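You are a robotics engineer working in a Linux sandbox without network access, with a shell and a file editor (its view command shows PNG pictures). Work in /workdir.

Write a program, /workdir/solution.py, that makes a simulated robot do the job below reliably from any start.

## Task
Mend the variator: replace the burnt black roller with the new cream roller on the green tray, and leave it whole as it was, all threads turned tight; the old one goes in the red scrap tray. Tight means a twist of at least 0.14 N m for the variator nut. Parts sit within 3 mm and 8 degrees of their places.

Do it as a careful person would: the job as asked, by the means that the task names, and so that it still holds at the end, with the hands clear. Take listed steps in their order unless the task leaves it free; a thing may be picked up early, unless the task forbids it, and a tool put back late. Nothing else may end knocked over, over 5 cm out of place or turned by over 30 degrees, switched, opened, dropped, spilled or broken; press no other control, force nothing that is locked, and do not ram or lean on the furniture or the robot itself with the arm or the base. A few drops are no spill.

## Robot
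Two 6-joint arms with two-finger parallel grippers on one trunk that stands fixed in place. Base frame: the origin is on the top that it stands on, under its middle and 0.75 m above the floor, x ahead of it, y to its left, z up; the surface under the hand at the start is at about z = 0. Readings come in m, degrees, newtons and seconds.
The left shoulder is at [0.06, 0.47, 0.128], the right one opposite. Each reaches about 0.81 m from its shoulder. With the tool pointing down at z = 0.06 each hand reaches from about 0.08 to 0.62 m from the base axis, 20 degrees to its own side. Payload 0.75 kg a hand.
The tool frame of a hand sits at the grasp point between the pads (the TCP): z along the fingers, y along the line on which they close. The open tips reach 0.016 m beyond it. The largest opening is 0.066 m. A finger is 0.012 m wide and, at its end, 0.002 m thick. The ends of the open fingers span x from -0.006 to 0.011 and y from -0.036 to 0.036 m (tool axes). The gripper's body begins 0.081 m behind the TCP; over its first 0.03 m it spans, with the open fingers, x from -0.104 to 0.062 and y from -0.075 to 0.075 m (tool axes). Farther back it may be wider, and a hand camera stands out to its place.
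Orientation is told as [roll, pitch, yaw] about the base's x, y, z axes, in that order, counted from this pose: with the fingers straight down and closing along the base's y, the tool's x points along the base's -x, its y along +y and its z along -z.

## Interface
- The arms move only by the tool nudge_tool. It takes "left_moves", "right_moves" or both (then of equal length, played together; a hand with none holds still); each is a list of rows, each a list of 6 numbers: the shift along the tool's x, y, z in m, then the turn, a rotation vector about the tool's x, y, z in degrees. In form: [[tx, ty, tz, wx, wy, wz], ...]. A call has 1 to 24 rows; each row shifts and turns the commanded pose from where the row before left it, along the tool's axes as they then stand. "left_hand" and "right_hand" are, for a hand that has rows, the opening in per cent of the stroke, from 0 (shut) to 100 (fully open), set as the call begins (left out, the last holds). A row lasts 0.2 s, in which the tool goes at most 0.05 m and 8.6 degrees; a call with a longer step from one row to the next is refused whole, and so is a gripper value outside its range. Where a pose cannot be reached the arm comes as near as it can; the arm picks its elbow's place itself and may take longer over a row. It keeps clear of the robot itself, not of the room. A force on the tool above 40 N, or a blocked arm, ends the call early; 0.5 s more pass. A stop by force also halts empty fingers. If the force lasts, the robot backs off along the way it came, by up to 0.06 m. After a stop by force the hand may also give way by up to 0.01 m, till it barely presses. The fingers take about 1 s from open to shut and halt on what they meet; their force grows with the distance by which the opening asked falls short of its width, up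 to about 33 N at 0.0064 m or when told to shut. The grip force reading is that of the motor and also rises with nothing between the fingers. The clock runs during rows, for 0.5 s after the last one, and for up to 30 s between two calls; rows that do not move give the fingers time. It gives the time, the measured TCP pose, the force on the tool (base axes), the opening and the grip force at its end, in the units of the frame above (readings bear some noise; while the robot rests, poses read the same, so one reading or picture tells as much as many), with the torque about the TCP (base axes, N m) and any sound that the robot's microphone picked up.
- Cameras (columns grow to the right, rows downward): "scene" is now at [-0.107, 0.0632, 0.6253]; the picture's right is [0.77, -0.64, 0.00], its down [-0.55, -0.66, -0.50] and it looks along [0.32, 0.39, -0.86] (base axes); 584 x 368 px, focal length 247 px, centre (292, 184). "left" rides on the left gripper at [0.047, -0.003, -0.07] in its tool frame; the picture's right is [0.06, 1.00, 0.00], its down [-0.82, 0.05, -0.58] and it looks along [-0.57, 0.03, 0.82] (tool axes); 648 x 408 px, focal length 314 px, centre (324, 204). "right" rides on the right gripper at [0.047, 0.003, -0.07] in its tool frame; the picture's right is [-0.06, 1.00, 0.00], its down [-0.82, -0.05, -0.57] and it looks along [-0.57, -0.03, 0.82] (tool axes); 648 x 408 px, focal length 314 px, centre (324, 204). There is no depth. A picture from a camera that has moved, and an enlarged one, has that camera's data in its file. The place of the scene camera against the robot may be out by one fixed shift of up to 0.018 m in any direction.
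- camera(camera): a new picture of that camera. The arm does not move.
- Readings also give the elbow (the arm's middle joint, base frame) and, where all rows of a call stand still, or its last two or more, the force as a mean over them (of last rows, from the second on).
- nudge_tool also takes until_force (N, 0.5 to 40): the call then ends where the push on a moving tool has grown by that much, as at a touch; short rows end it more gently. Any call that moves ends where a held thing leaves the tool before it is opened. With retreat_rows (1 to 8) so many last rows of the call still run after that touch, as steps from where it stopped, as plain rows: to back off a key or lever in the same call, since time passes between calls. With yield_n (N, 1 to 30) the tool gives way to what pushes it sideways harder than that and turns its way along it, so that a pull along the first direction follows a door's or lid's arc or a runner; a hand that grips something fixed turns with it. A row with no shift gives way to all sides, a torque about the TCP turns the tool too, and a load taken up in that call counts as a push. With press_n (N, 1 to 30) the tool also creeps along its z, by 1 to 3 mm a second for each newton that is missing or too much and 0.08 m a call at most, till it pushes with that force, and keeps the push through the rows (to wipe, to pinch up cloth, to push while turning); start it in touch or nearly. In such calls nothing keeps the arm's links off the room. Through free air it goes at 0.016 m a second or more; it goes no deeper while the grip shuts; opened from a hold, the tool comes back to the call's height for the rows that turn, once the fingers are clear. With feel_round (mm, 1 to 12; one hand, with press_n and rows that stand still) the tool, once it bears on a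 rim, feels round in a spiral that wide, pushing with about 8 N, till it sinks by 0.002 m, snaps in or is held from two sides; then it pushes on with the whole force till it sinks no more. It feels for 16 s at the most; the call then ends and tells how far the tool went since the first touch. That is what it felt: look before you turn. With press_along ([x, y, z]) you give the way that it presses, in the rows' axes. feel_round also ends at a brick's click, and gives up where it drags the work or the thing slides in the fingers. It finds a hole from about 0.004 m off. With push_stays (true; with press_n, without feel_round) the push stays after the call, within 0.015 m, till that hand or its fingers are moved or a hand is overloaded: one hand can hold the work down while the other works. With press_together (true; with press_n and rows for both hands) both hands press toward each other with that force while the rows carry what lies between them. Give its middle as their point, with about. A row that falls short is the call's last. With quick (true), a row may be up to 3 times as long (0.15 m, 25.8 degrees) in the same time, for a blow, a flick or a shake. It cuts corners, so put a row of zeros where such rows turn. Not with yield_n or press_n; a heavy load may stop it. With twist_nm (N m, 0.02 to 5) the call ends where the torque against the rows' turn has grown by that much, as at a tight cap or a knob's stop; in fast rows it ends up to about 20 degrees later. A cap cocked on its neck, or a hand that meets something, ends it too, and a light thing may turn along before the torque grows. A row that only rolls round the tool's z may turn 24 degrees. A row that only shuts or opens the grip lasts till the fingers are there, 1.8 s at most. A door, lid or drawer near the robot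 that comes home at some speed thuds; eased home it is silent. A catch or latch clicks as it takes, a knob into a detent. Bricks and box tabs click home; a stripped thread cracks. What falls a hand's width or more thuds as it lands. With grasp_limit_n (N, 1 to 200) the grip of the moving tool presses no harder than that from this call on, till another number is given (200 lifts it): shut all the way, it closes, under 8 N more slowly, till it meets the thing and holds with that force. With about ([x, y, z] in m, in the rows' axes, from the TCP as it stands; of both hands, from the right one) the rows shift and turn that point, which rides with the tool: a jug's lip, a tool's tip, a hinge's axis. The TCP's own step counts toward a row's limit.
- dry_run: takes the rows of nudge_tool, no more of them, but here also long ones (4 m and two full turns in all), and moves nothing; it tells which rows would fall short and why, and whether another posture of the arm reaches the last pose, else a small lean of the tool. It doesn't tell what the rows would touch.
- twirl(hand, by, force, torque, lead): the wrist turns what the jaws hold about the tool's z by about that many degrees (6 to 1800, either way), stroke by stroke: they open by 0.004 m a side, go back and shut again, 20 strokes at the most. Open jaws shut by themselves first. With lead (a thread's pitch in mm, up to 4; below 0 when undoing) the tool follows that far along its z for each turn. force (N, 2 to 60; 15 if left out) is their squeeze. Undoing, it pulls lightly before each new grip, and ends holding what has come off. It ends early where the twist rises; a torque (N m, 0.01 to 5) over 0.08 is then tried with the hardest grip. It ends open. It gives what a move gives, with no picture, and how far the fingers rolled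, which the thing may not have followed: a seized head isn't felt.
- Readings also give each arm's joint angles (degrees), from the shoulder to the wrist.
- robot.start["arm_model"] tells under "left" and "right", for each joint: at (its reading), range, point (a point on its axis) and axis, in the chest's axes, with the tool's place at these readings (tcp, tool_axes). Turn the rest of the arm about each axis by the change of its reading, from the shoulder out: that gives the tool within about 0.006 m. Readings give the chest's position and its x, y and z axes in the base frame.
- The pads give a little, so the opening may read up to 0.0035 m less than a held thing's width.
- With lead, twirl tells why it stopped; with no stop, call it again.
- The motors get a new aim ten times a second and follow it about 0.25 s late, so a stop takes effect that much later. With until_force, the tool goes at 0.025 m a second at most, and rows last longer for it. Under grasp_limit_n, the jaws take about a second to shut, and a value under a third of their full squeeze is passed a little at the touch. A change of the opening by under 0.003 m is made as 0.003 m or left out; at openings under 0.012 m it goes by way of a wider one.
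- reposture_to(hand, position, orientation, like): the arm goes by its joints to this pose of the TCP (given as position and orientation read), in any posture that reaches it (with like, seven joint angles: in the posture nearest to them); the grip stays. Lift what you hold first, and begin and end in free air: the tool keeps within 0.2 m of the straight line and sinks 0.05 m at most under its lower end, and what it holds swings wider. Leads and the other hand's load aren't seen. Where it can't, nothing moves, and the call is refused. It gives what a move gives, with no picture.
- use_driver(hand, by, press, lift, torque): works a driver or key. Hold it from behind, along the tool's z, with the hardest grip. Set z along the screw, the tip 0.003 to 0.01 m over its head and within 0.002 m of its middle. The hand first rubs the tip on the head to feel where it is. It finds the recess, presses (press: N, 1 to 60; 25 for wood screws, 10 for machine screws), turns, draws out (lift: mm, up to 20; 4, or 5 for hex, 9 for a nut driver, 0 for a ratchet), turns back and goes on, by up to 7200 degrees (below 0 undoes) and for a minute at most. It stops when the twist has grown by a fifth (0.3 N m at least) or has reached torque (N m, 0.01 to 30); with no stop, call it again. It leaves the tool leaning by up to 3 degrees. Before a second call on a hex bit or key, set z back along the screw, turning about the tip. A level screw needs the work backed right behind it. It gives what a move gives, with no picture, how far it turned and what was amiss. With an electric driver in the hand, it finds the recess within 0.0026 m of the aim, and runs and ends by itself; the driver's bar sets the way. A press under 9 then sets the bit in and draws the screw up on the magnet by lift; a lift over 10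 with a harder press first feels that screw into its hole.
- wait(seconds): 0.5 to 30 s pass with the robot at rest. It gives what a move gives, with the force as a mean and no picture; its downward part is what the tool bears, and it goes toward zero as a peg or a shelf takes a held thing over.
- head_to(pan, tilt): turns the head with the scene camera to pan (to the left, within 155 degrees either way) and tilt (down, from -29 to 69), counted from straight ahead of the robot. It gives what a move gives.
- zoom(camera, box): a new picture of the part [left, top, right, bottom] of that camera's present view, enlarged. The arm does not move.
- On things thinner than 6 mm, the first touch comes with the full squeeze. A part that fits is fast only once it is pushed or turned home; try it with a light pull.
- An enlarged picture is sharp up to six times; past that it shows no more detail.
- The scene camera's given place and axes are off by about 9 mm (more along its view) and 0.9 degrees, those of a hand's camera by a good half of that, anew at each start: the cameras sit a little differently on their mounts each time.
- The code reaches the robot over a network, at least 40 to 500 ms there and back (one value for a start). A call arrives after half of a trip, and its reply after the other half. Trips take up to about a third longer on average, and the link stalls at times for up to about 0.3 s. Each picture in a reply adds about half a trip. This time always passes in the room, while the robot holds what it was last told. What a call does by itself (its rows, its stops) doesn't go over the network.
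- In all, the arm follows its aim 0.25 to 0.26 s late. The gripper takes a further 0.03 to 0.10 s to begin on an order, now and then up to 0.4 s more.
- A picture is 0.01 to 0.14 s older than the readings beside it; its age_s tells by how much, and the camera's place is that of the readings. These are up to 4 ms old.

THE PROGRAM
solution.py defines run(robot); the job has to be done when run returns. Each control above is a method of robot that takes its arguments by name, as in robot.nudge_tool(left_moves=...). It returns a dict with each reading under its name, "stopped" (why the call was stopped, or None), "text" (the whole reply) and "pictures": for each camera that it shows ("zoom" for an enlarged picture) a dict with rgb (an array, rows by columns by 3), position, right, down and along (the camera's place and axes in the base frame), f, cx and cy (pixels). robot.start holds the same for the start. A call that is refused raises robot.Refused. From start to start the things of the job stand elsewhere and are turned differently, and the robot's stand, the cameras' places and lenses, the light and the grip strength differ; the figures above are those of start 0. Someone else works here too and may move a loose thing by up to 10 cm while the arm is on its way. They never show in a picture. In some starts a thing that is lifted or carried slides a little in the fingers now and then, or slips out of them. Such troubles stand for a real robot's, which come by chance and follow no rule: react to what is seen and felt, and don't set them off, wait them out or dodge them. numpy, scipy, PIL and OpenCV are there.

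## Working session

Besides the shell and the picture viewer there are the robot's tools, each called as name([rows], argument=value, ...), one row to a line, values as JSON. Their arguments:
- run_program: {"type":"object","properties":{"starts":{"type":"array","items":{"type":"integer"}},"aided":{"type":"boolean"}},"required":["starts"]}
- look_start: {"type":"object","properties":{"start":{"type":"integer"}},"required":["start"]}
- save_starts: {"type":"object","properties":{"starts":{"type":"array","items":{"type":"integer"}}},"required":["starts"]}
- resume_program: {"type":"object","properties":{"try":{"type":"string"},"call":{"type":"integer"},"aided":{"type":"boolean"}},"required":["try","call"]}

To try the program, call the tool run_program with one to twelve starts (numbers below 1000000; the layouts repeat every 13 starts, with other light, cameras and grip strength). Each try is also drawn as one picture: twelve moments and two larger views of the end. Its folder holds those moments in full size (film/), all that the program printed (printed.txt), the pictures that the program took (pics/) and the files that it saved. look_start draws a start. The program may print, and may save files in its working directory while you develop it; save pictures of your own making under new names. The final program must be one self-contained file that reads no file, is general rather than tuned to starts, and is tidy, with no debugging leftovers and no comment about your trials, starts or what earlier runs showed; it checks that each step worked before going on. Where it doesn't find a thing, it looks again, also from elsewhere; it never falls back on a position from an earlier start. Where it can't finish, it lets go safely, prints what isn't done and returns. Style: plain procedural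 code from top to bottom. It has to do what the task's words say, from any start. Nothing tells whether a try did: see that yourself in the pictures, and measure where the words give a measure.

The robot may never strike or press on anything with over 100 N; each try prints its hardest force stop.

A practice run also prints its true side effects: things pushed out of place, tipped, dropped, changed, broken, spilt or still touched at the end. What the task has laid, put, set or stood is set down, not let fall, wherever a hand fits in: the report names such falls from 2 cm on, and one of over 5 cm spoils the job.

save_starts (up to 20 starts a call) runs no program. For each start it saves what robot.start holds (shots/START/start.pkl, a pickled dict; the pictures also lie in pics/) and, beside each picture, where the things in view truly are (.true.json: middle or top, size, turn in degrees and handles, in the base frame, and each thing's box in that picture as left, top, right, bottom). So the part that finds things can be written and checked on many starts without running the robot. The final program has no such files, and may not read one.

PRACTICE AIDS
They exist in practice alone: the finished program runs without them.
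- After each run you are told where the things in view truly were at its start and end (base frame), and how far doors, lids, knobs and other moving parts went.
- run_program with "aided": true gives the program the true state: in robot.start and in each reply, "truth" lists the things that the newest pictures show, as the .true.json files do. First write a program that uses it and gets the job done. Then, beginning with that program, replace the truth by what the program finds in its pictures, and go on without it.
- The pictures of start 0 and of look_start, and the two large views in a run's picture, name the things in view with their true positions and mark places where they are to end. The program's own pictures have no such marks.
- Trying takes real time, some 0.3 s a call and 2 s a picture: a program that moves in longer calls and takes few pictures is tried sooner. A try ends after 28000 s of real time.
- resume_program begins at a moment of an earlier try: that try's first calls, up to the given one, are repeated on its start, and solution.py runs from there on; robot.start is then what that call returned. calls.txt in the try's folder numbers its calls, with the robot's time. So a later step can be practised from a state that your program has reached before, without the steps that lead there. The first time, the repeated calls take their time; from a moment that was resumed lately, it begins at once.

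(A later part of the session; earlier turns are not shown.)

run_program(starts=[6,7,11,12], aided=true)

```text
start 6: the program ran to its end; ended at 672 s after 456 calls; force stops 0; side effects: none; picture: runs/025_start6/film.png
truly, at the start (base frame, m): variator pulley on its stand middle [0.265, 0.294, 0.045], turned -80.0 degrees; cream roller middle [0.244, 0.13, 0.014], turned -178.0 degrees; ramp plate middle [0.265, 0.294, 0.057], turned -80.0 degrees; variator nut middle [0.265, 0.294, 0.08], turned -80.0 degrees; scrap top [0.358, 0.145, 0.004], turned -78.0 degrees; clutch pressure plate middle [0.49, -0.328, 0.017], turned -80.0 degrees; cardboard scrap middle [0.53, -0.541, 0.001], turned -90.0 degrees; blue flat screwdriver middle [0.545, -0.361, 0.009], turned 93.0 degrees; worn brake shoe middle [0.475, -0.31, 0.013], turned 38.0 degrees; green wire middle [0.461, 0.581, 0.078]; emery stick middle [0.394, -0.27, 0.003], turned 8.0 degrees; gear lever middle [0.629, -0.365, 0.026], turned -88.0 degrees; primary gear middle [0.666, -0.446, 0.059], turned -12.0 degrees; starter motor middle [0.661, -0.363, 0.036], turned -117.0 degrees; clutch plate middle [0.618, -0.29, 0.039], turned -72.0 degrees; steel brake shoe middle [0.517, 0.22, 0.051], turned 45.0 degrees
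truly, at the end (base frame, m): variator pulley on its stand middle [0.265, 0.295, 0.045], turned -80.0 degrees; cream roller middle [0.298, 0.283, 0.04], turned -20.0 degrees; cream roller middle [0.292, 0.318, 0.04], turned 39.0 degrees; ramp plate middle [0.265, 0.295, 0.057], turned -80.0 degrees; variator nut middle [0.265, 0.295, 0.08], turned 148.0 degrees; burnt black roller middle [0.355, 0.145, 0.014], turned -2.0 degrees; scrap top [0.358, 0.145, 0.004], turned -78.0 degrees; clutch pressure plate middle [0.49, -0.328, 0.017], turned -80.0 degrees; cardboard scrap middle [0.53, -0.541, 0.001], turned -90.0 degrees; blue flat screwdriver middle [0.545, -0.361, 0.009], turned 93.0 degrees; worn brake shoe middle [0.475, -0.31, 0.013], turned 38.0 degrees; green wire middle [0.461, 0.581, 0.078]; emery stick middle [0.394, -0.27, 0.003], turned 8.0 degrees; gear lever middle [0.629, -0.365, 0.026], turned -88.0 degrees; primary gear middle [0.666, -0.446, 0.059], turned -12.0 degrees; starter motor middle [0.661, -0.363, 0.036], turned -117.0 degrees
truly, parts that move: choke lever turns from 0 (shut) to 45 (open) degrees: -0 at the start, -0 to -0 on the way, -0 at the end; fuel tap lever turns from 0 (shut) to 90 (open) degrees: 0 at the start, 0 to 0 on the way, 0 at the end
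DONE

start 7: the program ran to its end; ended at 346 s after 281 calls; force stops 0; side effects: none; picture: runs/025_start7/film.png
truly, at the start (base frame, m): variator pulley on its stand middle [0.3, 0.346, 0.045], turned -86.0 degrees; cream roller middle [0.225, 0.081, 0.014], turned -166.0 degrees; ramp plate middle [0.3, 0.346, 0.057], turned -86.0 degrees; spacer collar middle [0.3, 0.346, 0.069], turned -86.0 degrees; variator nut middle [0.3, 0.346, 0.08], turned -86.0 degrees; scrap top [0.363, 0.151, 0.004], turned -88.0 degrees; clutch pressure plate middle [0.49, -0.328, 0.017], turned -80.0 degrees; cardboard scrap middle [0.53, -0.541, 0.001], turned -90.0 degrees; blue flat screwdriver middle [0.545, -0.361, 0.009], turned 93.0 degrees; worn brake shoe middle [0.475, -0.31, 0.013], turned 38.0 degrees; emery stick middle [0.394, -0.27, 0.003], turned 8.0 degrees; gear lever middle [0.629, -0.365, 0.026], turned -88.0 degrees; green wire middle [0.461, 0.581, 0.078]; primary gear middle [0.666, -0.446, 0.059], turned -12.0 degrees; starter motor middle [0.661, -0.363, 0.036], turned -117.0 degrees; clutch plate middle [0.618, -0.29, 0.039], turned -72.0 degrees
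truly, at the end (base frame, m): variator pulley on its stand middle [0.3, 0.346, 0.045], turned -86.0 degrees; cream roller middle [0.332, 0.331, 0.04], turned -26.0 degrees; cream roller middle [0.297, 0.381, 0.04], turned 94.0 degrees; cream roller middle [0.267, 0.362, 0.04], turned 154.0 degrees; cream roller middle [0.27, 0.326, 0.04], turned -162.0 degrees; ramp plate middle [0.299, 0.346, 0.057], turned -76.0 degrees; spacer collar middle [0.29, 0.227, 0.005], turned -105.0 degrees; variator nut middle [0.298, 0.469, 0.007], turned 31.0 degrees; burnt black roller middle [0.365, 0.151, 0.014], turned 1.0 degrees; scrap top [0.363, 0.151, 0.004], turned -88.0 degrees; clutch pressure plate middle [0.49, -0.328, 0.017], turned -80.0 degrees; cardboard scrap middle [0.53, -0.541, 0.001], turned -90.0 degrees; blue flat screwdriver middle [0.545, -0.361, 0.009], turned 93.0 degrees; worn brake shoe middle [0.475, -0.31, 0.013], turned 38.0 degrees; red scrap tray middle [0.363, 0.151, 0.009], turned -88.0 degrees; steel brake shoe middle [0.517, 0.22, 0.051], turned 45.0 degrees
truly, parts that move: choke lever turns from 0 (shut) to 45 (open) degrees: -0 at the start, -0 to -0 on the way, -0 at the end; idle screw turns from 0 (shut) to 1440 (open) degrees: -0 at the start, -0 to -0 on the way, -0 at the end; fuel tap lever turns from 0 (shut) to 90 (open) degrees: 0 at the start, 0 to 0 on the way, 0 at the end
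Could not put on the ramp plate yet: the plate slipped out of the fingers
FAILED age, flat[..., 0], flat[..., 1], cv2.INTER_LINEAR, borderMode=cv2.BORDER_REPLICATE)
cv2.error: OpenCV(4.12.0) /io/opencv/modules/imgproc/src/imgwarp.cpp:1713: error: (-215:Assertion failed) dst.cols < SHRT_MAX && dst.rows < SHRT_MAX && src.cols < SHRT_MAX && src.rows < SHRT_MAX in function 'remap'

start 11: the program ran to its end; ended at 344 s after 269 calls; force stops 0; side effects: none; picture: runs/025_start11/film.png
truly, at the start (base frame, m): variator pulley on its stand middle [0.202, 0.303, 0.045], turned -103.0 degrees; cream roller middle [0.23, 0.087, 0.014], turned -168.0 degrees; ramp plate middle [0.202, 0.303, 0.057], turned -103.0 degrees; variator nut middle [0.202, 0.303, 0.08], turned -103.0 degrees; scrap top [0.353, 0.156, 0.004], turned -97.0 degrees; clutch pressure plate middle [0.49, -0.328, 0.017], turned -80.0 degrees; cardboard scrap middle [0.53, -0.541, 0.001], turned -90.0 degrees; blue flat screwdriver middle [0.545, -0.361, 0.009], turned 93.0 degrees; worn brake shoe middle [0.475, -0.31, 0.013], turned 38.0 degrees; emery stick middle [0.394, -0.27, 0.003], turned 8.0 degrees; green wire middle [0.461, 0.581, 0.078]; gear lever middle [0.629, -0.365, 0.026], turned -88.0 degrees; primary gear middle [0.666, -0.446, 0.059], turned -12.0 degrees; starter motor middle [0.661, -0.363, 0.036], turned -117.0 degrees; clutch plate middle [0.618, -0.29, 0.039], turned -72.0 degrees; float bowl middle [0.425, -0.187, 0.018], turned -120.0 degrees
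truly, at the end (base frame, m): variator pulley on its stand middle [0.202, 0.303, 0.045], turned -103.0 degrees; cream roller middle [0.229, 0.279, 0.04], turned -43.0 degrees; cream roller middle [0.236, 0.314, 0.04], turned 17.0 degrees; ramp plate middle [-0.001, 0.203, 0.007], turned -142.0 degrees; spacer collar middle [0.289, 0.391, 0.005], turned -72.0 degrees; variator nut middle [0.23, 0.181, 0.007], turned -35.0 degrees; burnt black roller middle [0.34, 0.155, 0.014], turned -5.0 degrees; scrap top [0.353, 0.156, 0.004], turned -97.0 degrees; clutch pressure plate middle [0.49, -0.328, 0.017], turned -80.0 degrees; cardboard scrap middle [0.53, -0.541, 0.001], turned -90.0 degrees; blue flat screwdriver middle [0.545, -0.361, 0.009], turned 93.0 degrees; worn brake shoe middle [0.475, -0.31, 0.013], turned 38.0 degrees; green tray middle [0.23, 0.087, 0.006], turned -80.0 degrees; emery stick middle [0.394, -0.27, 0.003], turned 8.0 degrees; gear lever middle [0.629, -0.365, 0.026], turned -88.0 degrees; primary gear middle [0.666, -0.446, 0.059], turned -12.0 degrees
truly, parts that move: choke lever turns from 0 (shut) to 45 (open) degrees: -0 at the start, -0 to -0 on the way, -0 at the end; fuel tap lever turns from 0 (shut) to 90 (open) degrees: 0 at the start, 0 to 0 on the way, 0 at the end
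Could not put on the ramp plate yet: the plate is not where it was
FAILED age, flat[..., 0], flat[..., 1], cv2.INTER_LINEAR, borderMode=cv2.BORDER_REPLICATE)
cv2.error: OpenCV(4.12.0) /io/opencv/modules/imgproc/src/imgwarp.cpp:1713: error: (-215:Assertion failed) dst.cols < SHRT_MAX && dst.rows < SHRT_MAX && src.cols < SHRT_MAX && src.rows < SHRT_MAX in function 'remap'

start 12: the program ran to its end; ended at 558 s after 461 calls; force stops 0; side effects: none; picture: runs/025_start12/film.png
truly, at the start (base frame, m): variator pulley on its stand middle [0.208, 0.314, 0.045], turned -40.0 degrees; cream roller middle [0.219, 0.117, 0.014], turned -151.0 degrees; ramp plate middle [0.208, 0.314, 0.057], turned -40.0 degrees; variator nut middle [0.208, 0.314, 0.08], turned -40.0 degrees; scrap top [0.357, 0.148, 0.004], turned -80.0 degrees; clutch pressure plate middle [0.49, -0.328, 0.017], turned -80.0 degrees; cardboard scrap middle [0.53, -0.541, 0.001], turned -90.0 degrees; blue flat screwdriver middle [0.545, -0.361, 0.009], turned 93.0 degrees; green wire middle [0.461, 0.581, 0.078]; worn brake shoe middle [0.475, -0.31, 0.013], turned 38.0 degrees; emery stick middle [0.394, -0.27, 0.003], turned 8.0 degrees; gear lever middle [0.629, -0.365, 0.026], turned -88.0 degrees; primary gear middle [0.666, -0.446, 0.059], turned -12.0 degrees; starter motor middle [0.661, -0.363, 0.036], turned -117.0 degrees; clutch plate middle [0.618, -0.29, 0.039], turned -72.0 degrees; float bowl middle [0.425, -0.187, 0.018], turned -120.0 degrees
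truly, at the end (base frame, m): variator pulley on its stand middle [0.207, 0.314, 0.045], turned -40.0 degrees; ramp plate middle [0.207, 0.314, 0.057], turned -41.0 degrees; variator nut middle [0.207, 0.314, 0.08], turned -157.0 degrees; burnt black roller middle [0.343, 0.15, 0.014], turned -2.0 degrees; scrap top [0.357, 0.148, 0.004], turned -80.0 degrees; clutch pressure plate middle [0.49, -0.328, 0.017], turned -80.0 degrees; cardboard scrap middle [0.53, -0.541, 0.001], turned -90.0 degrees; blue flat screwdriver middle [0.545, -0.361, 0.009], turned 93.0 degrees; green wire middle [0.461, 0.581, 0.078]; worn brake shoe middle [0.475, -0.31, 0.013], turned 38.0 degrees; emery stick middle [0.394, -0.27, 0.003], turned 8.0 degrees; gear lever middle [0.629, -0.365, 0.026], turned -88.0 degrees; primary gear middle [0.666, -0.446, 0.059], turned -12.0 degrees; starter motor middle [0.661, -0.363, 0.036], turned -117.0 degrees; clutch plate middle [0.618, -0.29, 0.039], turned -72.0 degrees; float bowl middle [0.425, -0.187, 0.018], turned -120.0 degrees
truly, parts that move: choke lever turns from 0 (shut) to 45 (open) degrees: -0 at the start, -0 to -0 on the way, -0 at the end; fuel tap lever turns from 0 (shut) to 90 (open) degrees: 0 at the start, 0 to 0 on the way, 0 at the end
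DONE
```

```bash
cd /workdir; wc -l dev/*.py | tail -40; cat dev/a_head.py dev/b_geom.py
```

```text
    26 dev/e4.py
    39 dev/e5.py
    51 dev/e_find.py
   552 dev/f_job.py
    73 dev/h_run.py
     9 dev/i_final.py
    41 dev/kin.py
    42 dev/kin2.py
    34 dev/ld.py
    62 dev/lib0.py
    10 dev/mk.py
    15 dev/mont.py
    39 dev/off.py
    13 dev/stand.py
     9 dev/sub.py
    19 dev/t1.py
    28 dev/t10.py
    27 dev/t11.py
    63 dev/t2.py
    60 dev/t3.py
    14 dev/t4.py
    18 dev/t5.py
    40 dev/t6.py
    19 dev/t7.py
    20 dev/t8.py
    13 dev/t9.py
    18 dev/util.py
    82 dev/vis.py
    26 dev/x0.py
    55 dev/x1.py
    25 dev/x2.py
    44 dev/x3.py
    27 dev/x4.py
    23 dev/x5.py
    19 dev/x6.py
    29 dev/x7.py
    14 dev/x8.py
    38 dev/x9.py
    19 dev/z_dev.py
  2968 total
"""Mends the variator with the left arm: nut, collar and ramp plate come off, the burnt roller is
exchanged for the new one, and the stack goes back on and is screwed tight."""
import math

import cv2
import numpy as np
from scipy.spatial.transform import Rotation

# ---------------------------------------------------------------- sizes (m)

SHOULDER = np.array([0.06, 0.47])
POINT_DOWN = np.diag([-1.0, 1.0, -1.0])
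UP = np.array([0.0, 0.0, 1.0])
TIP = 0.016                    # fingertips beyond the TCP
PAD = 0.0035                   # middle of the fingertips along the tool's x
STROKE = 0.066
# Corners of a finger's outline in the tool frame, y counted from its inner face.
FINGER = np.array([[0.00854, 0.00016, 0.01599], [-0.00144, -0.00016, 0.01506],
                   [0.01527, 0.01747, -0.02003], [-0.02376, 0.00610, -0.04492]])
TOUCH = 5.0                    # upward force (N) that is more than the joints' friction
CLEAR = 0.135                  # TCP height at which a held part passes over the variator

SHAFT_TOP, SHOULDER_TOP, PITCH = 0.089, 0.0715, 0.00175
NUT_FREE = 0.0842              # height of the nut's foot at which it leaves the thread
TIGHT = 0.26                   # twist (N m) read at the wrist, friction included
POCKET_RING, POCKET_FLOOR = 0.036, 0.030
SEAT = {'plate': 0.050, 'collar': 0.064, 'nut': 0.0735}
TRAY_FLOOR = 0.004
BACK = 0.42                    # x beyond which tall clutter stands on the bench
BENCH_MIDDLE, BENCH_REACH = np.array([0.25, 0.25, 0.0]), 0.28     # the part of the bench that is searched

S = {}                         # what is known of the robot and the job during a run


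class Trouble(Exception):
    """A step did not work."""

# ---------------------------------------------------------------- geometry

def pose(R=np.eye(3), t=(0, 0, 0)):
    M = np.eye(4)
    M[:3, :3], M[:3, 3] = R, t
    return M


def inverse(M):
    return pose(M[:3, :3].T, -M[:3, :3].T @ M[:3, 3])


def apply(M, P):
    return np.asarray(P) @ M[:3, :3].T + M[:3, 3]


def turn(vector):
    return Rotation.from_rotvec(vector).as_matrix()


def turn_z(degrees):
    return turn([0, 0, math.radians(degrees)])


def change(x):
    """The pose for a shift x[:3] and a rotation vector x[3:]."""
    return pose(turn(x[3:6]), x[:3])


def standing(x, y, z=0.0, yaw=0.0):
    return pose(turn_z(yaw), (x, y, z))


def yaw_of(M):
    return math.degrees(math.atan2(M[1, 0], M[0, 0]))


def lean_of(M):
    return math.degrees(math.acos(min(1.0, abs(M[2, 2]))))


def wrap(angle, period=360.0):
    return (angle + period / 2) % period - period / 2


def bearing(p):
    return math.degrees(math.atan2(p[1] - SHOULDER[1], p[0] - SHOULDER[0]))


def between(a, b):
    """The smallest rotation that takes the direction a to b."""
    axis = np.cross(a, b)
    size = np.linalg.norm(axis)
    return turn(axis / (size + 1e-12) * math.atan2(size, np.dot(a, b)))


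def ring(radius, z, count, centre=(0, 0), start=0.0, end=360.0):
    """Outline samples, each a point and a tangent."""
    a = np.radians(start + (np.arange(count) + 0.5) / count * (end - start))
    points = np.c_[centre[0] + radius * np.cos(a), centre[1] + radius * np.sin(a), np.full(count, z)]
    return np.stack([points, np.c_[-np.sin(a), np.cos(a), np.zeros(count)]], 1)


def segment(a, b, count, start=0.0, end=1.0):
    a, b = np.array(a, float), np.array(b, float)
    part = start + (np.arange(count)[:, None] + 0.5) / count * (end - start)
    return np.stack([a + part * (b - a), np.tile((b - a) / np.linalg.norm(b - a), (count, 1))], 1)


def moved(M, outline):
    return np.stack([apply(M, outline[:, 0]), outline[:, 1] @ M[:3, :3].T], 1)


def sixfold(outline):
    return np.concatenate([moved(pose(turn_z(60 * k)), outline) for k in range(6)])


def grid(*axes):
    return np.stack(np.meshgrid(*axes, indexing='ij'), -1).reshape(-1, len(axes))


def span(reach, step):
    return np.arange(-round(reach / step), round(reach / step) + 1) * step


def changes(rows):
    """Poses for rows of x, y, z and yaw in degrees."""
    M = np.tile(np.eye(4), (len(rows), 1, 1))
    M[:, :3, :3] = Rotation.from_euler('z', rows[:, 3:], degrees=True).as_matrix()
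    M[:, :3, 3] = rows[:, :3]
    return M


# ---------------------------------------------------------------- outlines in pictures

def pixels(pic, P):
    return pic['f'] * P[..., :2] / np.maximum(P[..., 2:], 1e-3) + (pic['cx'], pic['cy'])


def trace(pic, M, outline):
    """Pixels and pixel normals of an outline at one pose or many poses in the camera frame."""
    R = np.swapaxes(M[..., :3, :3], -1, -2)
    P = outline[:, 0] @ R + M[..., None, :3, 3]
    uv = pixels(pic, P)
    along = pixels(pic, P + 1e-4 * outline[:, 1] @ R) - uv
    along /= np.linalg.norm(along, axis=-1, keepdims=True) + 1e-12
    return uv, along[..., ::-1] * (1, -1)


def smoothed(pic, blur=0.7):
    if ('smooth', blur) not in pic:
        pic['smooth', blur] = cv2.GaussianBlur(20 * np.sqrt(pic['rgb'].astype(np.float32) + 8), (0, 0), blur)
    return pic['smooth', blur]


def sample(image, uv):
    uv = (uv - 0.5).astype(np.float32)
    flat = uv.reshape(-1, uv.shape[-2], 2)
    values = cv2.remap(image, flat[..., 0], flat[..., 1], cv2.INTER_LINEAR, borderMode=cv2.BORDER_REPLICATE)
    return values.reshape(uv.shape[:-1] + image.shape[2:])


def in_view(pic, uv):
    """Whether pixels lie in the picture and are not covered by the fingers."""
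    h, w = pic['rgb'].shape[:2]
    inside = (uv > 3).all(-1) & (uv < (w - 3, h - 3)).all(-1)
    return inside & (sample(pic['covered'], uv) == 0) if 'covered' in pic else inside


def support(pic, poses, outline, blur):
    """For each pose, how much of the outline lies along edges of the picture (0 to 1)."""
    image = smoothed(pic, blur)
    gx, gy = (cv2.Sobel(image, cv2.CV_32F, a, 1 - a) * (0.3 * blur) for a in (1, 0))
    tensor = np.dstack([(gx * gx - gy * gy).sum(2), 2 * (gx * gy).sum(2), (gx * gx + gy * gy).sum(2)])
    scores = []
    for first in range(0, len(poses), 1000):
        uv, n = trace(pic, poses[first:first + 1000], outline)
        t = sample(tensor, uv)
        aligned = t[..., 0] * (n[..., 0] ** 2 - n[..., 1] ** 2) + t[..., 1] * 2 * n[..., 0] * n[..., 1]
        across, along = (np.sqrt(np.maximum(t[..., 2] + sign * aligned, 0) / 2) for sign in (1, -1))
        edge = np.maximum(across - 1.5 * along, 0)
        seen = in_view(pic, uv)
        scores.append((edge / (edge + 12) * seen).sum(1) / (seen.sum(1) + 0.15 * len(outline)))
    return np.concatenate(scores)


def best_pose(pic, M, outline, rows, blur):
    """The best supported of the poses that rows of x, y, z and yaw make of M."""
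    poses = M @ changes(rows)
    return poses[support(pic, poses, outline, blur).argmax()]


def edges_near(pic, uv, normal, reach):
    """The likeliest edge along each normal, and a weight for it."""
    s = np.arange(-reach - 1.5, reach + 1.51, 0.5)
    line = uv[:, None] + s[:, None] * normal[:, None]
    side = normal[:, None, ::-1] * (1, -1)
    profile = sum(sample(smoothed(pic), line + k * side) for k in (-1.5, 0, 1.5)) / 3
    slope, s = np.linalg.norm(profile[:, 2:] - profile[:, :-2], axis=2), s[2:-2]
    mid = slope[:, 1:-1]
    merit = (mid >= slope[:, :-2]) & (mid > slope[:, 2:])
    merit = merit * np.minimum(mid, 14 + 0.1 * mid) * np.exp(-(s / reach) ** 2)
    k, i = merit.argmax(1), np.arange(len(uv))
    a, b, c = slope[i, k], slope[i, k + 1], slope[i, k + 2]
    offset = s[k] + np.clip(0.25 * (a - c) / np.minimum(a - 2 * b + c, -1e-6), -0.5, 0.5)
    weight = np.clip((b - 2.5) / 6, 0, 1) * (merit.max(1) > 0) * in_view(pic, uv)
    return uv + offset[:, None] * normal, weight


def refine(views, M, freedom, reaches, pivot=(0, 0, 0)):
    """Fits a pose (in the camera frame) to the edges of views, each a picture and an outline.

    freedom tells how far each shift (m) and turn (degrees) about the pivot may be off.
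    Returns the pose and the share of the visible outline that lies on an edge."""
    freedom = np.r_[freedom[:3], np.radians(freedom[3:])]
    before, after, x = M @ pose(t=pivot), pose(t=-np.array(pivot)), np.zeros(6)
    for reach in reaches:
        found, seen = [], 0
        for pic, outline in views:
            uv, normal = trace(pic, M, outline)
            found.append((pic, outline[:, 0], normal, *edges_near(pic, uv, normal, reach)))
            seen += in_view(pic, uv).sum()

        def misses(x):
            fit = before @ change(x * freedom) @ after
            return np.concatenate([((pixels(pic, apply(fit, P)) - q) * n).sum(1) for pic, P, n, q, _ in found])

        weight, width = np.concatenate([f[4] for f in found]), max(0.5, reach / 4)
        for _ in range(5):
            miss = misses(x)
            slopes = np.stack([(misses(x + d) - miss) * 100 for d in np.eye(6) / 100], 1)
            w = weight / (1 + (miss / width) ** 2) / (3 * width) ** 2
            x = x - np.linalg.solve(slopes.T @ (slopes * w[:, None]) + np.eye(6), slopes.T @ (miss * w) + x)
        M = before @ change(x * freedom) @ after
    return M, float((weight * (np.abs(misses(x)) < 0.9)).sum() / (seen + 10))
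```

```bash
cd /workdir; cat dev/c_arm.py dev/d_shapes.py
```

```text
# ---------------------------------------------------------------- the arm

def note(reply):
    S['reply'] = reply
    R = Rotation.from_euler('xyz', reply['left_orientation'], degrees=True).as_matrix() @ POINT_DOWN
    S['read'], S['width'] = pose(R, reply['left_position']), reply['left_gripper_width']
    return reply


def lean_error(p):
    """The rotation from the read to the true hand; it swings round with the shoulder."""
    return turn_z(bearing(p)) @ S['error'] @ turn_z(-bearing(p))


def corrected(read):
    return pose(lean_error(read[:3, 3]) @ read[:3, :3], read[:3, 3] + S['rise'] * UP)


def hand():
    return corrected(S['read'])


def here():
    return hand()[:3, 3]


def hand_yaw():
    return yaw_of(hand() @ pose(POINT_DOWN))


def command(p, yaw):
    """The pose to command for an upright hand at a true place and yaw."""
    return pose(lean_error(p).T @ turn_z(yaw) @ POINT_DOWN, p - S['rise'] * UP)


def play(poses, **options):
    """Sends the hand through commanded poses; False if the robot stopped on the way."""
    for first in range(0, len(poses), 24):
        rows, path = [], [S['aim']] + poses[first:first + 24]
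        for a, b in zip(path, path[1:]):
            step = inverse(a) @ b
            rows.append([*step[:3, 3].tolist(), *Rotation.from_matrix(step[:3, :3]).as_rotvec(True).tolist()])
        S['aim'] = path[-1]
        reply = note(S['robot'].nudge_tool(left_moves=rows, **options))
        if reply['stopped'] or 'out of reach' in reply['text']:
            log(S['reply'])  #D
            return False
    return True


def command_afresh():
    """Gives the command as an absolute pose, since a stop shifts it by an unknown amount."""
    S['aim'] = command(S['goal'], S['yaw'])
    angles = Rotation.from_matrix(S['aim'][:3, :3] @ POINT_DOWN).as_euler('xyz', degrees=True)
    note(S['robot'].reposture_to(hand='left', position=S['aim'][:3, 3].tolist(), orientation=angles.tolist(),
                                 like=S['reply']['left_joint angles']))
    say('  AFRESH')  #D


def move(p=None, yaw=None, step=0.03, spin=8.0, rest=0, opening=None, **options):
    """Moves the command along a straight line; False if stopped. The yaw counts on past a full turn."""
    p0, yaw0, height = S['goal'], S['yaw'], here()[2]
    p = p0 if p is None else np.array(p, float)
    yaw = yaw0 if yaw is None else yaw
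    if opening is not None:
        options['left_hand'] = float(np.clip(100 * opening / STROKE, 0, 100))
    behind = Rotation.from_matrix(S['aim'][:3, :3].T @ command(p0, yaw0)[:3, :3]).magnitude()
    count = max(1, math.ceil(np.linalg.norm(p - p0) / step), math.ceil(abs(yaw - yaw0) / spin))
    parts = [0] * int(behind > 0.002 or spin > 8) + [k / count for k in range(1, count + 1)] + [1] * rest
    done = play([command(p0 + (p - p0) * k, yaw0 + (yaw - yaw0) * k) for k in parts], **options)
    if done:
        S['goal'], S['yaw'] = p, yaw
    else:
        S['goal'], S['yaw'] = here(), (yaw + yaw0) / 2 + wrap(hand_yaw() - (yaw + yaw0) / 2)
        command_afresh()
    if abs(p[2] - p0[2]) > 1e-6:
        S['sinking'] = done and here()[2] < height - 0.0005
    log(S['reply'])  #D
    check_hold()
    return done


def lose(name, place):
    S['lost'][name] = place
    S['loose'].pop(name, None)


def check_hold():
    name = S['held']
    if name and S['width'] < SHAPES[name]['width'] - 0.006:
        S['held'] = None
        lose(name, here())
        raise Trouble(f'the {name} slipped out of the fingers')


def roll(yaw, spin=22.0, **options):
    return move(yaw=yaw, spin=spin, **options)


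def wrist_yaw(p, yaw, period=360.0, near=None):
    """Of the yaws that are alike, the one that the wrist can take at p and that is nearest to another."""
    near = S['yaw'] + bearing(p) - bearing(here()) if near is None else near
    choices = bearing(p) + wrap(yaw - bearing(p), period) + period * np.arange(-6, 7)
    choices = choices[np.abs(choices - bearing(p)) <= max(160, period / 2)]
    return choices[np.abs(choices - near).argmin()]


def roomy_yaw(p):
    """The yaw at p that keeps the gripper's bulky side off the arm's foot and the clutter at the back."""
    return bearing(p) + (0 if p[0] < BACK - 0.11 else np.clip(wrap(180 - bearing(p)), -160, 160))


def travel(p, yaw=None, opening=None):
    """Goes to p at a height that clears the variator."""
    p, start = np.array(p, float), S['goal']
    yaw = S['yaw'] + bearing(p) - bearing(start) if yaw is None else yaw
    swing = yaw - S['yaw'] - bearing(p) + bearing(start)
    height, done = max(p[2], CLEAR), True
    if np.linalg.norm(p[:2] - start[:2]) > 0.012 or abs(swing) > 20:
        if start[2] < height - 0.003:
            done = move((*start[:2], height))
        if abs(swing) > 80:
            done = done and roll(S['yaw'] + swing - math.copysign(30, swing))
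        if height > p[2]:
            done = done and move((*p[:2], height), yaw, opening=opening)
    if not (done and move(p, yaw, opening=opening)):
        raise Trouble('the arm was stopped on its way')


def upward_force():
    return S['reply']['left_wrist_force'][2]


def descend(p, steer=True, stride=0.02, touch=TOUCH):
    """Comes down to the height of p in ever shorter steps; False if the hand meets something before.

    The joints have play, so the hand is steered toward p only while it keeps sinking."""
    for _ in range(60):
        miss = p - here()
        if miss[2] > -0.0006:
            return True
        down = min(stride, max(-0.5 * miss[2], min(-miss[2], 0.002)))
        aside = np.clip(0.65 * miss[:2], -0.4 * down, 0.4 * down) * (steer and S['sinking'])
        top = S['goal'][2] if S['sinking'] else min(S['goal'][2], here()[2] + 0.001)
        goal = (*(S['goal'][:2] + aside), top - down)
        guard = dict(until_force=12) if down > 0.004 else {}
        if not move(goal, step=0.005, **guard) or upward_force() > touch:
            return False
        if S['goal'][2] < here()[2] - 0.025:
            break
    S['goal'] = here()
    command_afresh()
    raise Trouble('the hand does not get down there')


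def touch_down(depth, stride=0.0015):
    """Goes on straight down by depth at the most; whether the hand met something."""
    return not descend(here() - depth * UP, False, stride, np.clip(upward_force() + 3, 3, TOUCH))


def go_up(by, force=18):
    return move((*S['goal'][:2], here()[2] + by + 0.006), step=0.005, until_force=force)


def feel_in():
    """Circles under a light push until the held part drops past the edge that it rests on."""
    note(S['robot'].nudge_tool(left_moves=[[0.0] * 6] * 2, press_n=4, feel_round=2.5))
    log(S['reply'])  #D
    S['goal'] = here()
    command_afresh()
    check_hold()


def shut():
    move(opening=0, rest=4)
    return S['width']


def release(by=0.012):
    S['held'] = None
    move(opening=S['width'] + by, rest=3)


# ---------------------------------------------------------------- the hand camera

NOMINAL_MOUNT = pose(turn([-0.49031, -0.46187, 1.45964]), (0.04732, -0.00287, -0.06993))


def given_camera(pic):
    axes = np.stack([pic['right'], pic['down'], pic['along']], 1)
    return pose(Rotation.from_matrix(axes).as_matrix(), pic['position'])


def finger_corners(width, side):
    return (FINGER + (0, width / 2, 0)) * (1, side, 1)


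def finger_outline(width):
    parts = []
    for side in (-1, 1):
        near, far, back, inner = finger_corners(width, side)
        parts += [segment(near, back, 24, 0.03), segment(near, far, 8, 0.2, 0.9), segment(far, inner, 30, 0.03)]
    return np.concatenate(parts)


def cover_fingers(pic):
    covered = np.zeros(pic['rgb'].shape[:2], np.uint8)
    for side in (-1, 1):
        near, far, back, inner = pixels(pic, apply(inverse(S['mount']), finger_corners(pic['width'], side)))
        shape = [near, far, far + 3 * (inner - far), near + 4 * (back - near)]
        cv2.fillPoly(covered, [np.round(shape).astype(np.int32)], 255)
    pic['covered'] = cv2.dilate(covered, np.ones((5, 5), np.uint8))


def photo(centre=None, radius=None):
    """A picture of the hand camera; with a centre and radius in the base frame, enlarged to show that."""
    if centre is None:
        pic = dict(S['robot'].camera(camera='left')['pictures']['left'])
    else:
        w, h = S['lens']['size']
        P = apply(inverse(hand() @ S['mount']), centre)
        size = np.array([w, h]) * np.clip(2 * radius * S['lens']['f'] / max(P[2], 0.02) / h, 0.25, 1)
        corner = np.clip(pixels(S['lens'], P) - size / 2, 0, (w, h) - size)
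        box = [int(round(v)) for v in (*corner, *(corner + size))]
        pic = dict(S['robot'].zoom(camera='left', box=box)['pictures']['zoom'])
    pic['read'], pic['width'] = given_camera(pic) @ inverse(NOMINAL_MOUNT), S['width']
    cover_fingers(pic)
    keep(pic)  #D
    return pic


def camera_of(pic):
    return corrected(pic['read']) @ S['mount']


def fit_mount(pics):
    """Finds where the camera sits on the gripper from the fingers' outlines."""
    views = [({k: v for k, v in pic.items() if k != 'covered'}, finger_outline(pic['width'])) for pic in pics]
    poses = inverse(NOMINAL_MOUNT) @ changes(grid(*[span(0.011, 0.001)] * 3, [0]))
    score = sum(support(pic, poses, outline[::3], 2.0) for pic, outline in views)
    fits = []
    for _ in range(4):
        start = poses[score.argmax()]
        score[np.linalg.norm(poses[:, :3, 3] - start[:3, 3], axis=1) < 0.003] = 0
        fits.append(refine(views, start, [0.003] * 3 + [0.7] * 3, (5, 4, 3, 2, 2)))
    M, quality = max(fits, key=lambda fit: fit[1])
    return inverse(M), quality


def level_by(pic, M):
    """Corrects the hand's lean and height by a thing seen at M whose frame stands upright on the bench."""
    seen = camera_of(pic) @ M
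    swing = turn_z(bearing(pic['read'][:3, 3]))
    S['error'] = swing.T @ between(seen[:3, 2], UP) @ swing @ S['error']
    shift = -(camera_of(pic) @ M)[2, 3]
    S['rise'] += shift
    S['goal'] = S['goal'] + shift * UP

# ---------------------------------------------------------------- the parts' outlines
# Each is given in the part's own frame (origin at its foot, z up) for an eye at a place in that frame.

def flank(radius, low, high, eye, count=24):
    """The sides of an upright cylinder and the near half of its foot."""
    if math.hypot(eye[0], eye[1]) < 1.1 * radius:
        return np.zeros((0, 2, 3))
    facing = math.degrees(math.atan2(eye[1], eye[0]))
    half = math.degrees(math.acos(radius / math.hypot(eye[0], eye[1])))
    ends = [turn_z(facing + side * half)[:2, 0] * radius for side in (-1, 1)]
    return np.concatenate([ring(radius, low, count // 2, start=facing - half, end=facing + half)] +
                          [segment((*end, low), (*end, high), count // 6, 0.1, 0.9) for end in ends])


def unhidden(outline, eye, solid):
    """The part of an outline from which the way to the eye is not blocked by a solid."""
    way = eye - outline[:, 0]
    way /= np.linalg.norm(way, axis=1, keepdims=True)
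    return outline[~solid(outline[:, None, 0] + way[:, None] * np.arange(0.003, 0.08, 0.002)[:, None]).any(1)]


def nut_top():
    """The hexagon and the bore, at the size that they appear to have in this run's pictures."""
    size = np.median(S['nut sizes'])
    flat = segment((0.011 * size, -0.00635, 0.013), (0.011 * size, 0.00635, 0.013), 8, 0.1, 0.9)
    return np.concatenate([sixfold(flat), ring(0.0064 * size, 0.013, 24)])


def nut_outline(eye):
    return np.concatenate([nut_top(), flank(0.0135, 0.001, 0.002, eye)[:12]])


def collar_outline(eye):
    rings = [ring(0.012, 0.009, 40), ring(0.0097, 0.009, 28), ring(0.0088, 0.008, 28)]
    return np.concatenate(rings + [flank(0.0125, 0.0007, 0.0083, eye)])


def plate_outline(eye):
    holes = sixfold(ring(0.00475, 0.002, 16, turn_z(30)[:2, 0] * 0.038))
    return np.concatenate([ring(0.054, 0.002, 120), holes])


def roller_outline(eye):
    """The roller lies with its axis along y."""
    lying = pose(turn([-math.pi / 2, 0, 0]), (0, 0, 0.01))
    x, y, z = apply(inverse(lying), eye)
    facing = math.degrees(math.atan2(y, x))
    parts = [segment((*side, -0.006), (*side, 0.006), 14)
             for side in (turn_z(facing + a)[:2, 0] * 0.01 for a in np.degrees(np.arccos(0.01 / math.hypot(x, y))) * np.array([-1, 1]))]
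    for end in (-1, 1):
        parts.append(ring(0.0097, end * 0.0071, 16, start=facing - 80, end=facing + 80))
        if end * z > 0.02:
            parts.append(ring(0.0097, end * 0.0071, 14, start=facing + 100, end=facing + 260))
    return moved(lying, np.concatenate(parts))


def in_shaft(P):
    r, z = np.hypot(P[..., 0], P[..., 1]), P[..., 2]
    return (r < 0.0065) & (z < SHAFT_TOP) | (r < 0.009) & (z < 0.072)


def in_open_pulley(P):
    r, z = np.hypot(P[..., 0], P[..., 1]), P[..., 2]
    a = np.radians(wrap(np.degrees(np.arctan2(P[..., 1], P[..., 0])), 60))
    rollers = (np.hypot(r * np.cos(a) - POCKET_RING, z - 0.04) < 0.0105) & (np.abs(r * np.sin(a)) < 0.008)
    return rollers | in_shaft(P) | (r < 0.0125) & (z < 0.047)


def shaft_tip():
    return ring(0.005, SHAFT_TOP, 32)


def open_outline(eye):
    """The variator without its plate: rim, pockets, boss and shaft."""
    pocket = [segment((0.0225, -0.008, 0.04), (0.0225, 0.008, 0.04), 6, 0.1, 0.9)]
    for y in (-0.0108, 0.0108):
        pocket += [segment((0.024, y, 0.04), (0.0516, y, 0.04), 10, 0.1, 0.9)]
    parts = [sixfold(np.concatenate(pocket)), ring(0.056, 0.041, 70), ring(0.0596, 0.041, 90), ring(0.0125, 0.0467, 24)]
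    return np.concatenate([unhidden(np.concatenate(parts), eye, in_open_pulley), shaft_tip()])


def closed_outline(eye):
    """The variator with its plate on."""
    return unhidden(moved(pose(t=SEAT['plate'] * UP), plate_outline(eye)), eye, in_shaft)


# radius and middle: the ball that holds the outline; period: the turn after which the part looks the same;
# width, tips, ahead: how it is gripped (the fingertips' height over its foot, its axis along the tool's x).
SHAPES = {
    'nut': dict(outline=nut_outline, radius=0.016, middle=0.008, period=60, width=0.022, tips=0.0056, ahead=0.0),
    'collar': dict(outline=collar_outline, radius=0.015, middle=0.005, period=0, width=0.025, tips=0.003, ahead=PAD),
    'plate': dict(outline=plate_outline, radius=0.046, middle=0.002, period=60, width=0.028, tips=0.005, ahead=PAD),
    'roller': dict(outline=roller_outline, radius=0.014, middle=0.01, period=180, width=0.015, tips=0.0125, ahead=PAD),
    'open': dict(outline=open_outline, radius=0.05, middle=0.045, period=60),
    'closed': dict(outline=closed_outline, radius=0.046, middle=0.052, period=60),
}
SHAPES['old roller'] = SHAPES['new roller'] = SHAPES['roller']


def fit(pic, name, guess, reach, rise=0.002, swing=None, lean=1.0):
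    """A part's pose in the camera frame and the fit's quality. The guess (base frame) may be off by reach
    sideways, by rise in height, by swing degrees in yaw and by lean degrees."""
    shape, M = SHAPES[name], inverse(camera_of(pic)) @ guess
    swing = shape['period'] / 2 if swing is None else swing
    outline = shape['outline'](inverse(M)[:3, 3])
    scale = pic['f'] / np.linalg.norm(apply(M, shape['middle'] * UP))
    step = max(4 / scale, reach / 10)
    poses = M @ changes(grid(span(reach, step), span(reach, step), span(rise, 2 * step),
                             span(swing, math.degrees(1.5 * step / shape['radius']))))
    score = support(pic, poses, outline[::max(1, len(outline) // 60)], step * scale * 0.6)
    starts, fits = [M], []
    for _ in range(4):
        starts.append(poses[score.argmax()])
        score[np.linalg.norm(poses[:, :3, 3] - starts[-1][:3, 3], axis=1) < 2.5 * step] = 0
    for M in starts:
        freedom = [2 * step, 2 * step, max(rise, 0.001), lean, lean, 4 if shape['period'] else 0.01]
        fits.append(refine([(pic, shape['outline'](inverse(M)[:3, 3]))], M, freedom,
                           (max(7, 1.5 * step * scale), 6, 4, 3, 2, 2), shape['middle'] * UP))
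    M, quality = max(fits, key=lambda found: found[1])
    fitted(pic, name, M, quality, guess)  #D
    return M, quality


def upright(M):
    return standing(*M[:3, 3], yaw_of(M))


def picture_of(name, guess, reach):
    return photo(apply(guess, SHAPES[name]['middle'] * UP), SHAPES[name]['radius'] + reach)
```

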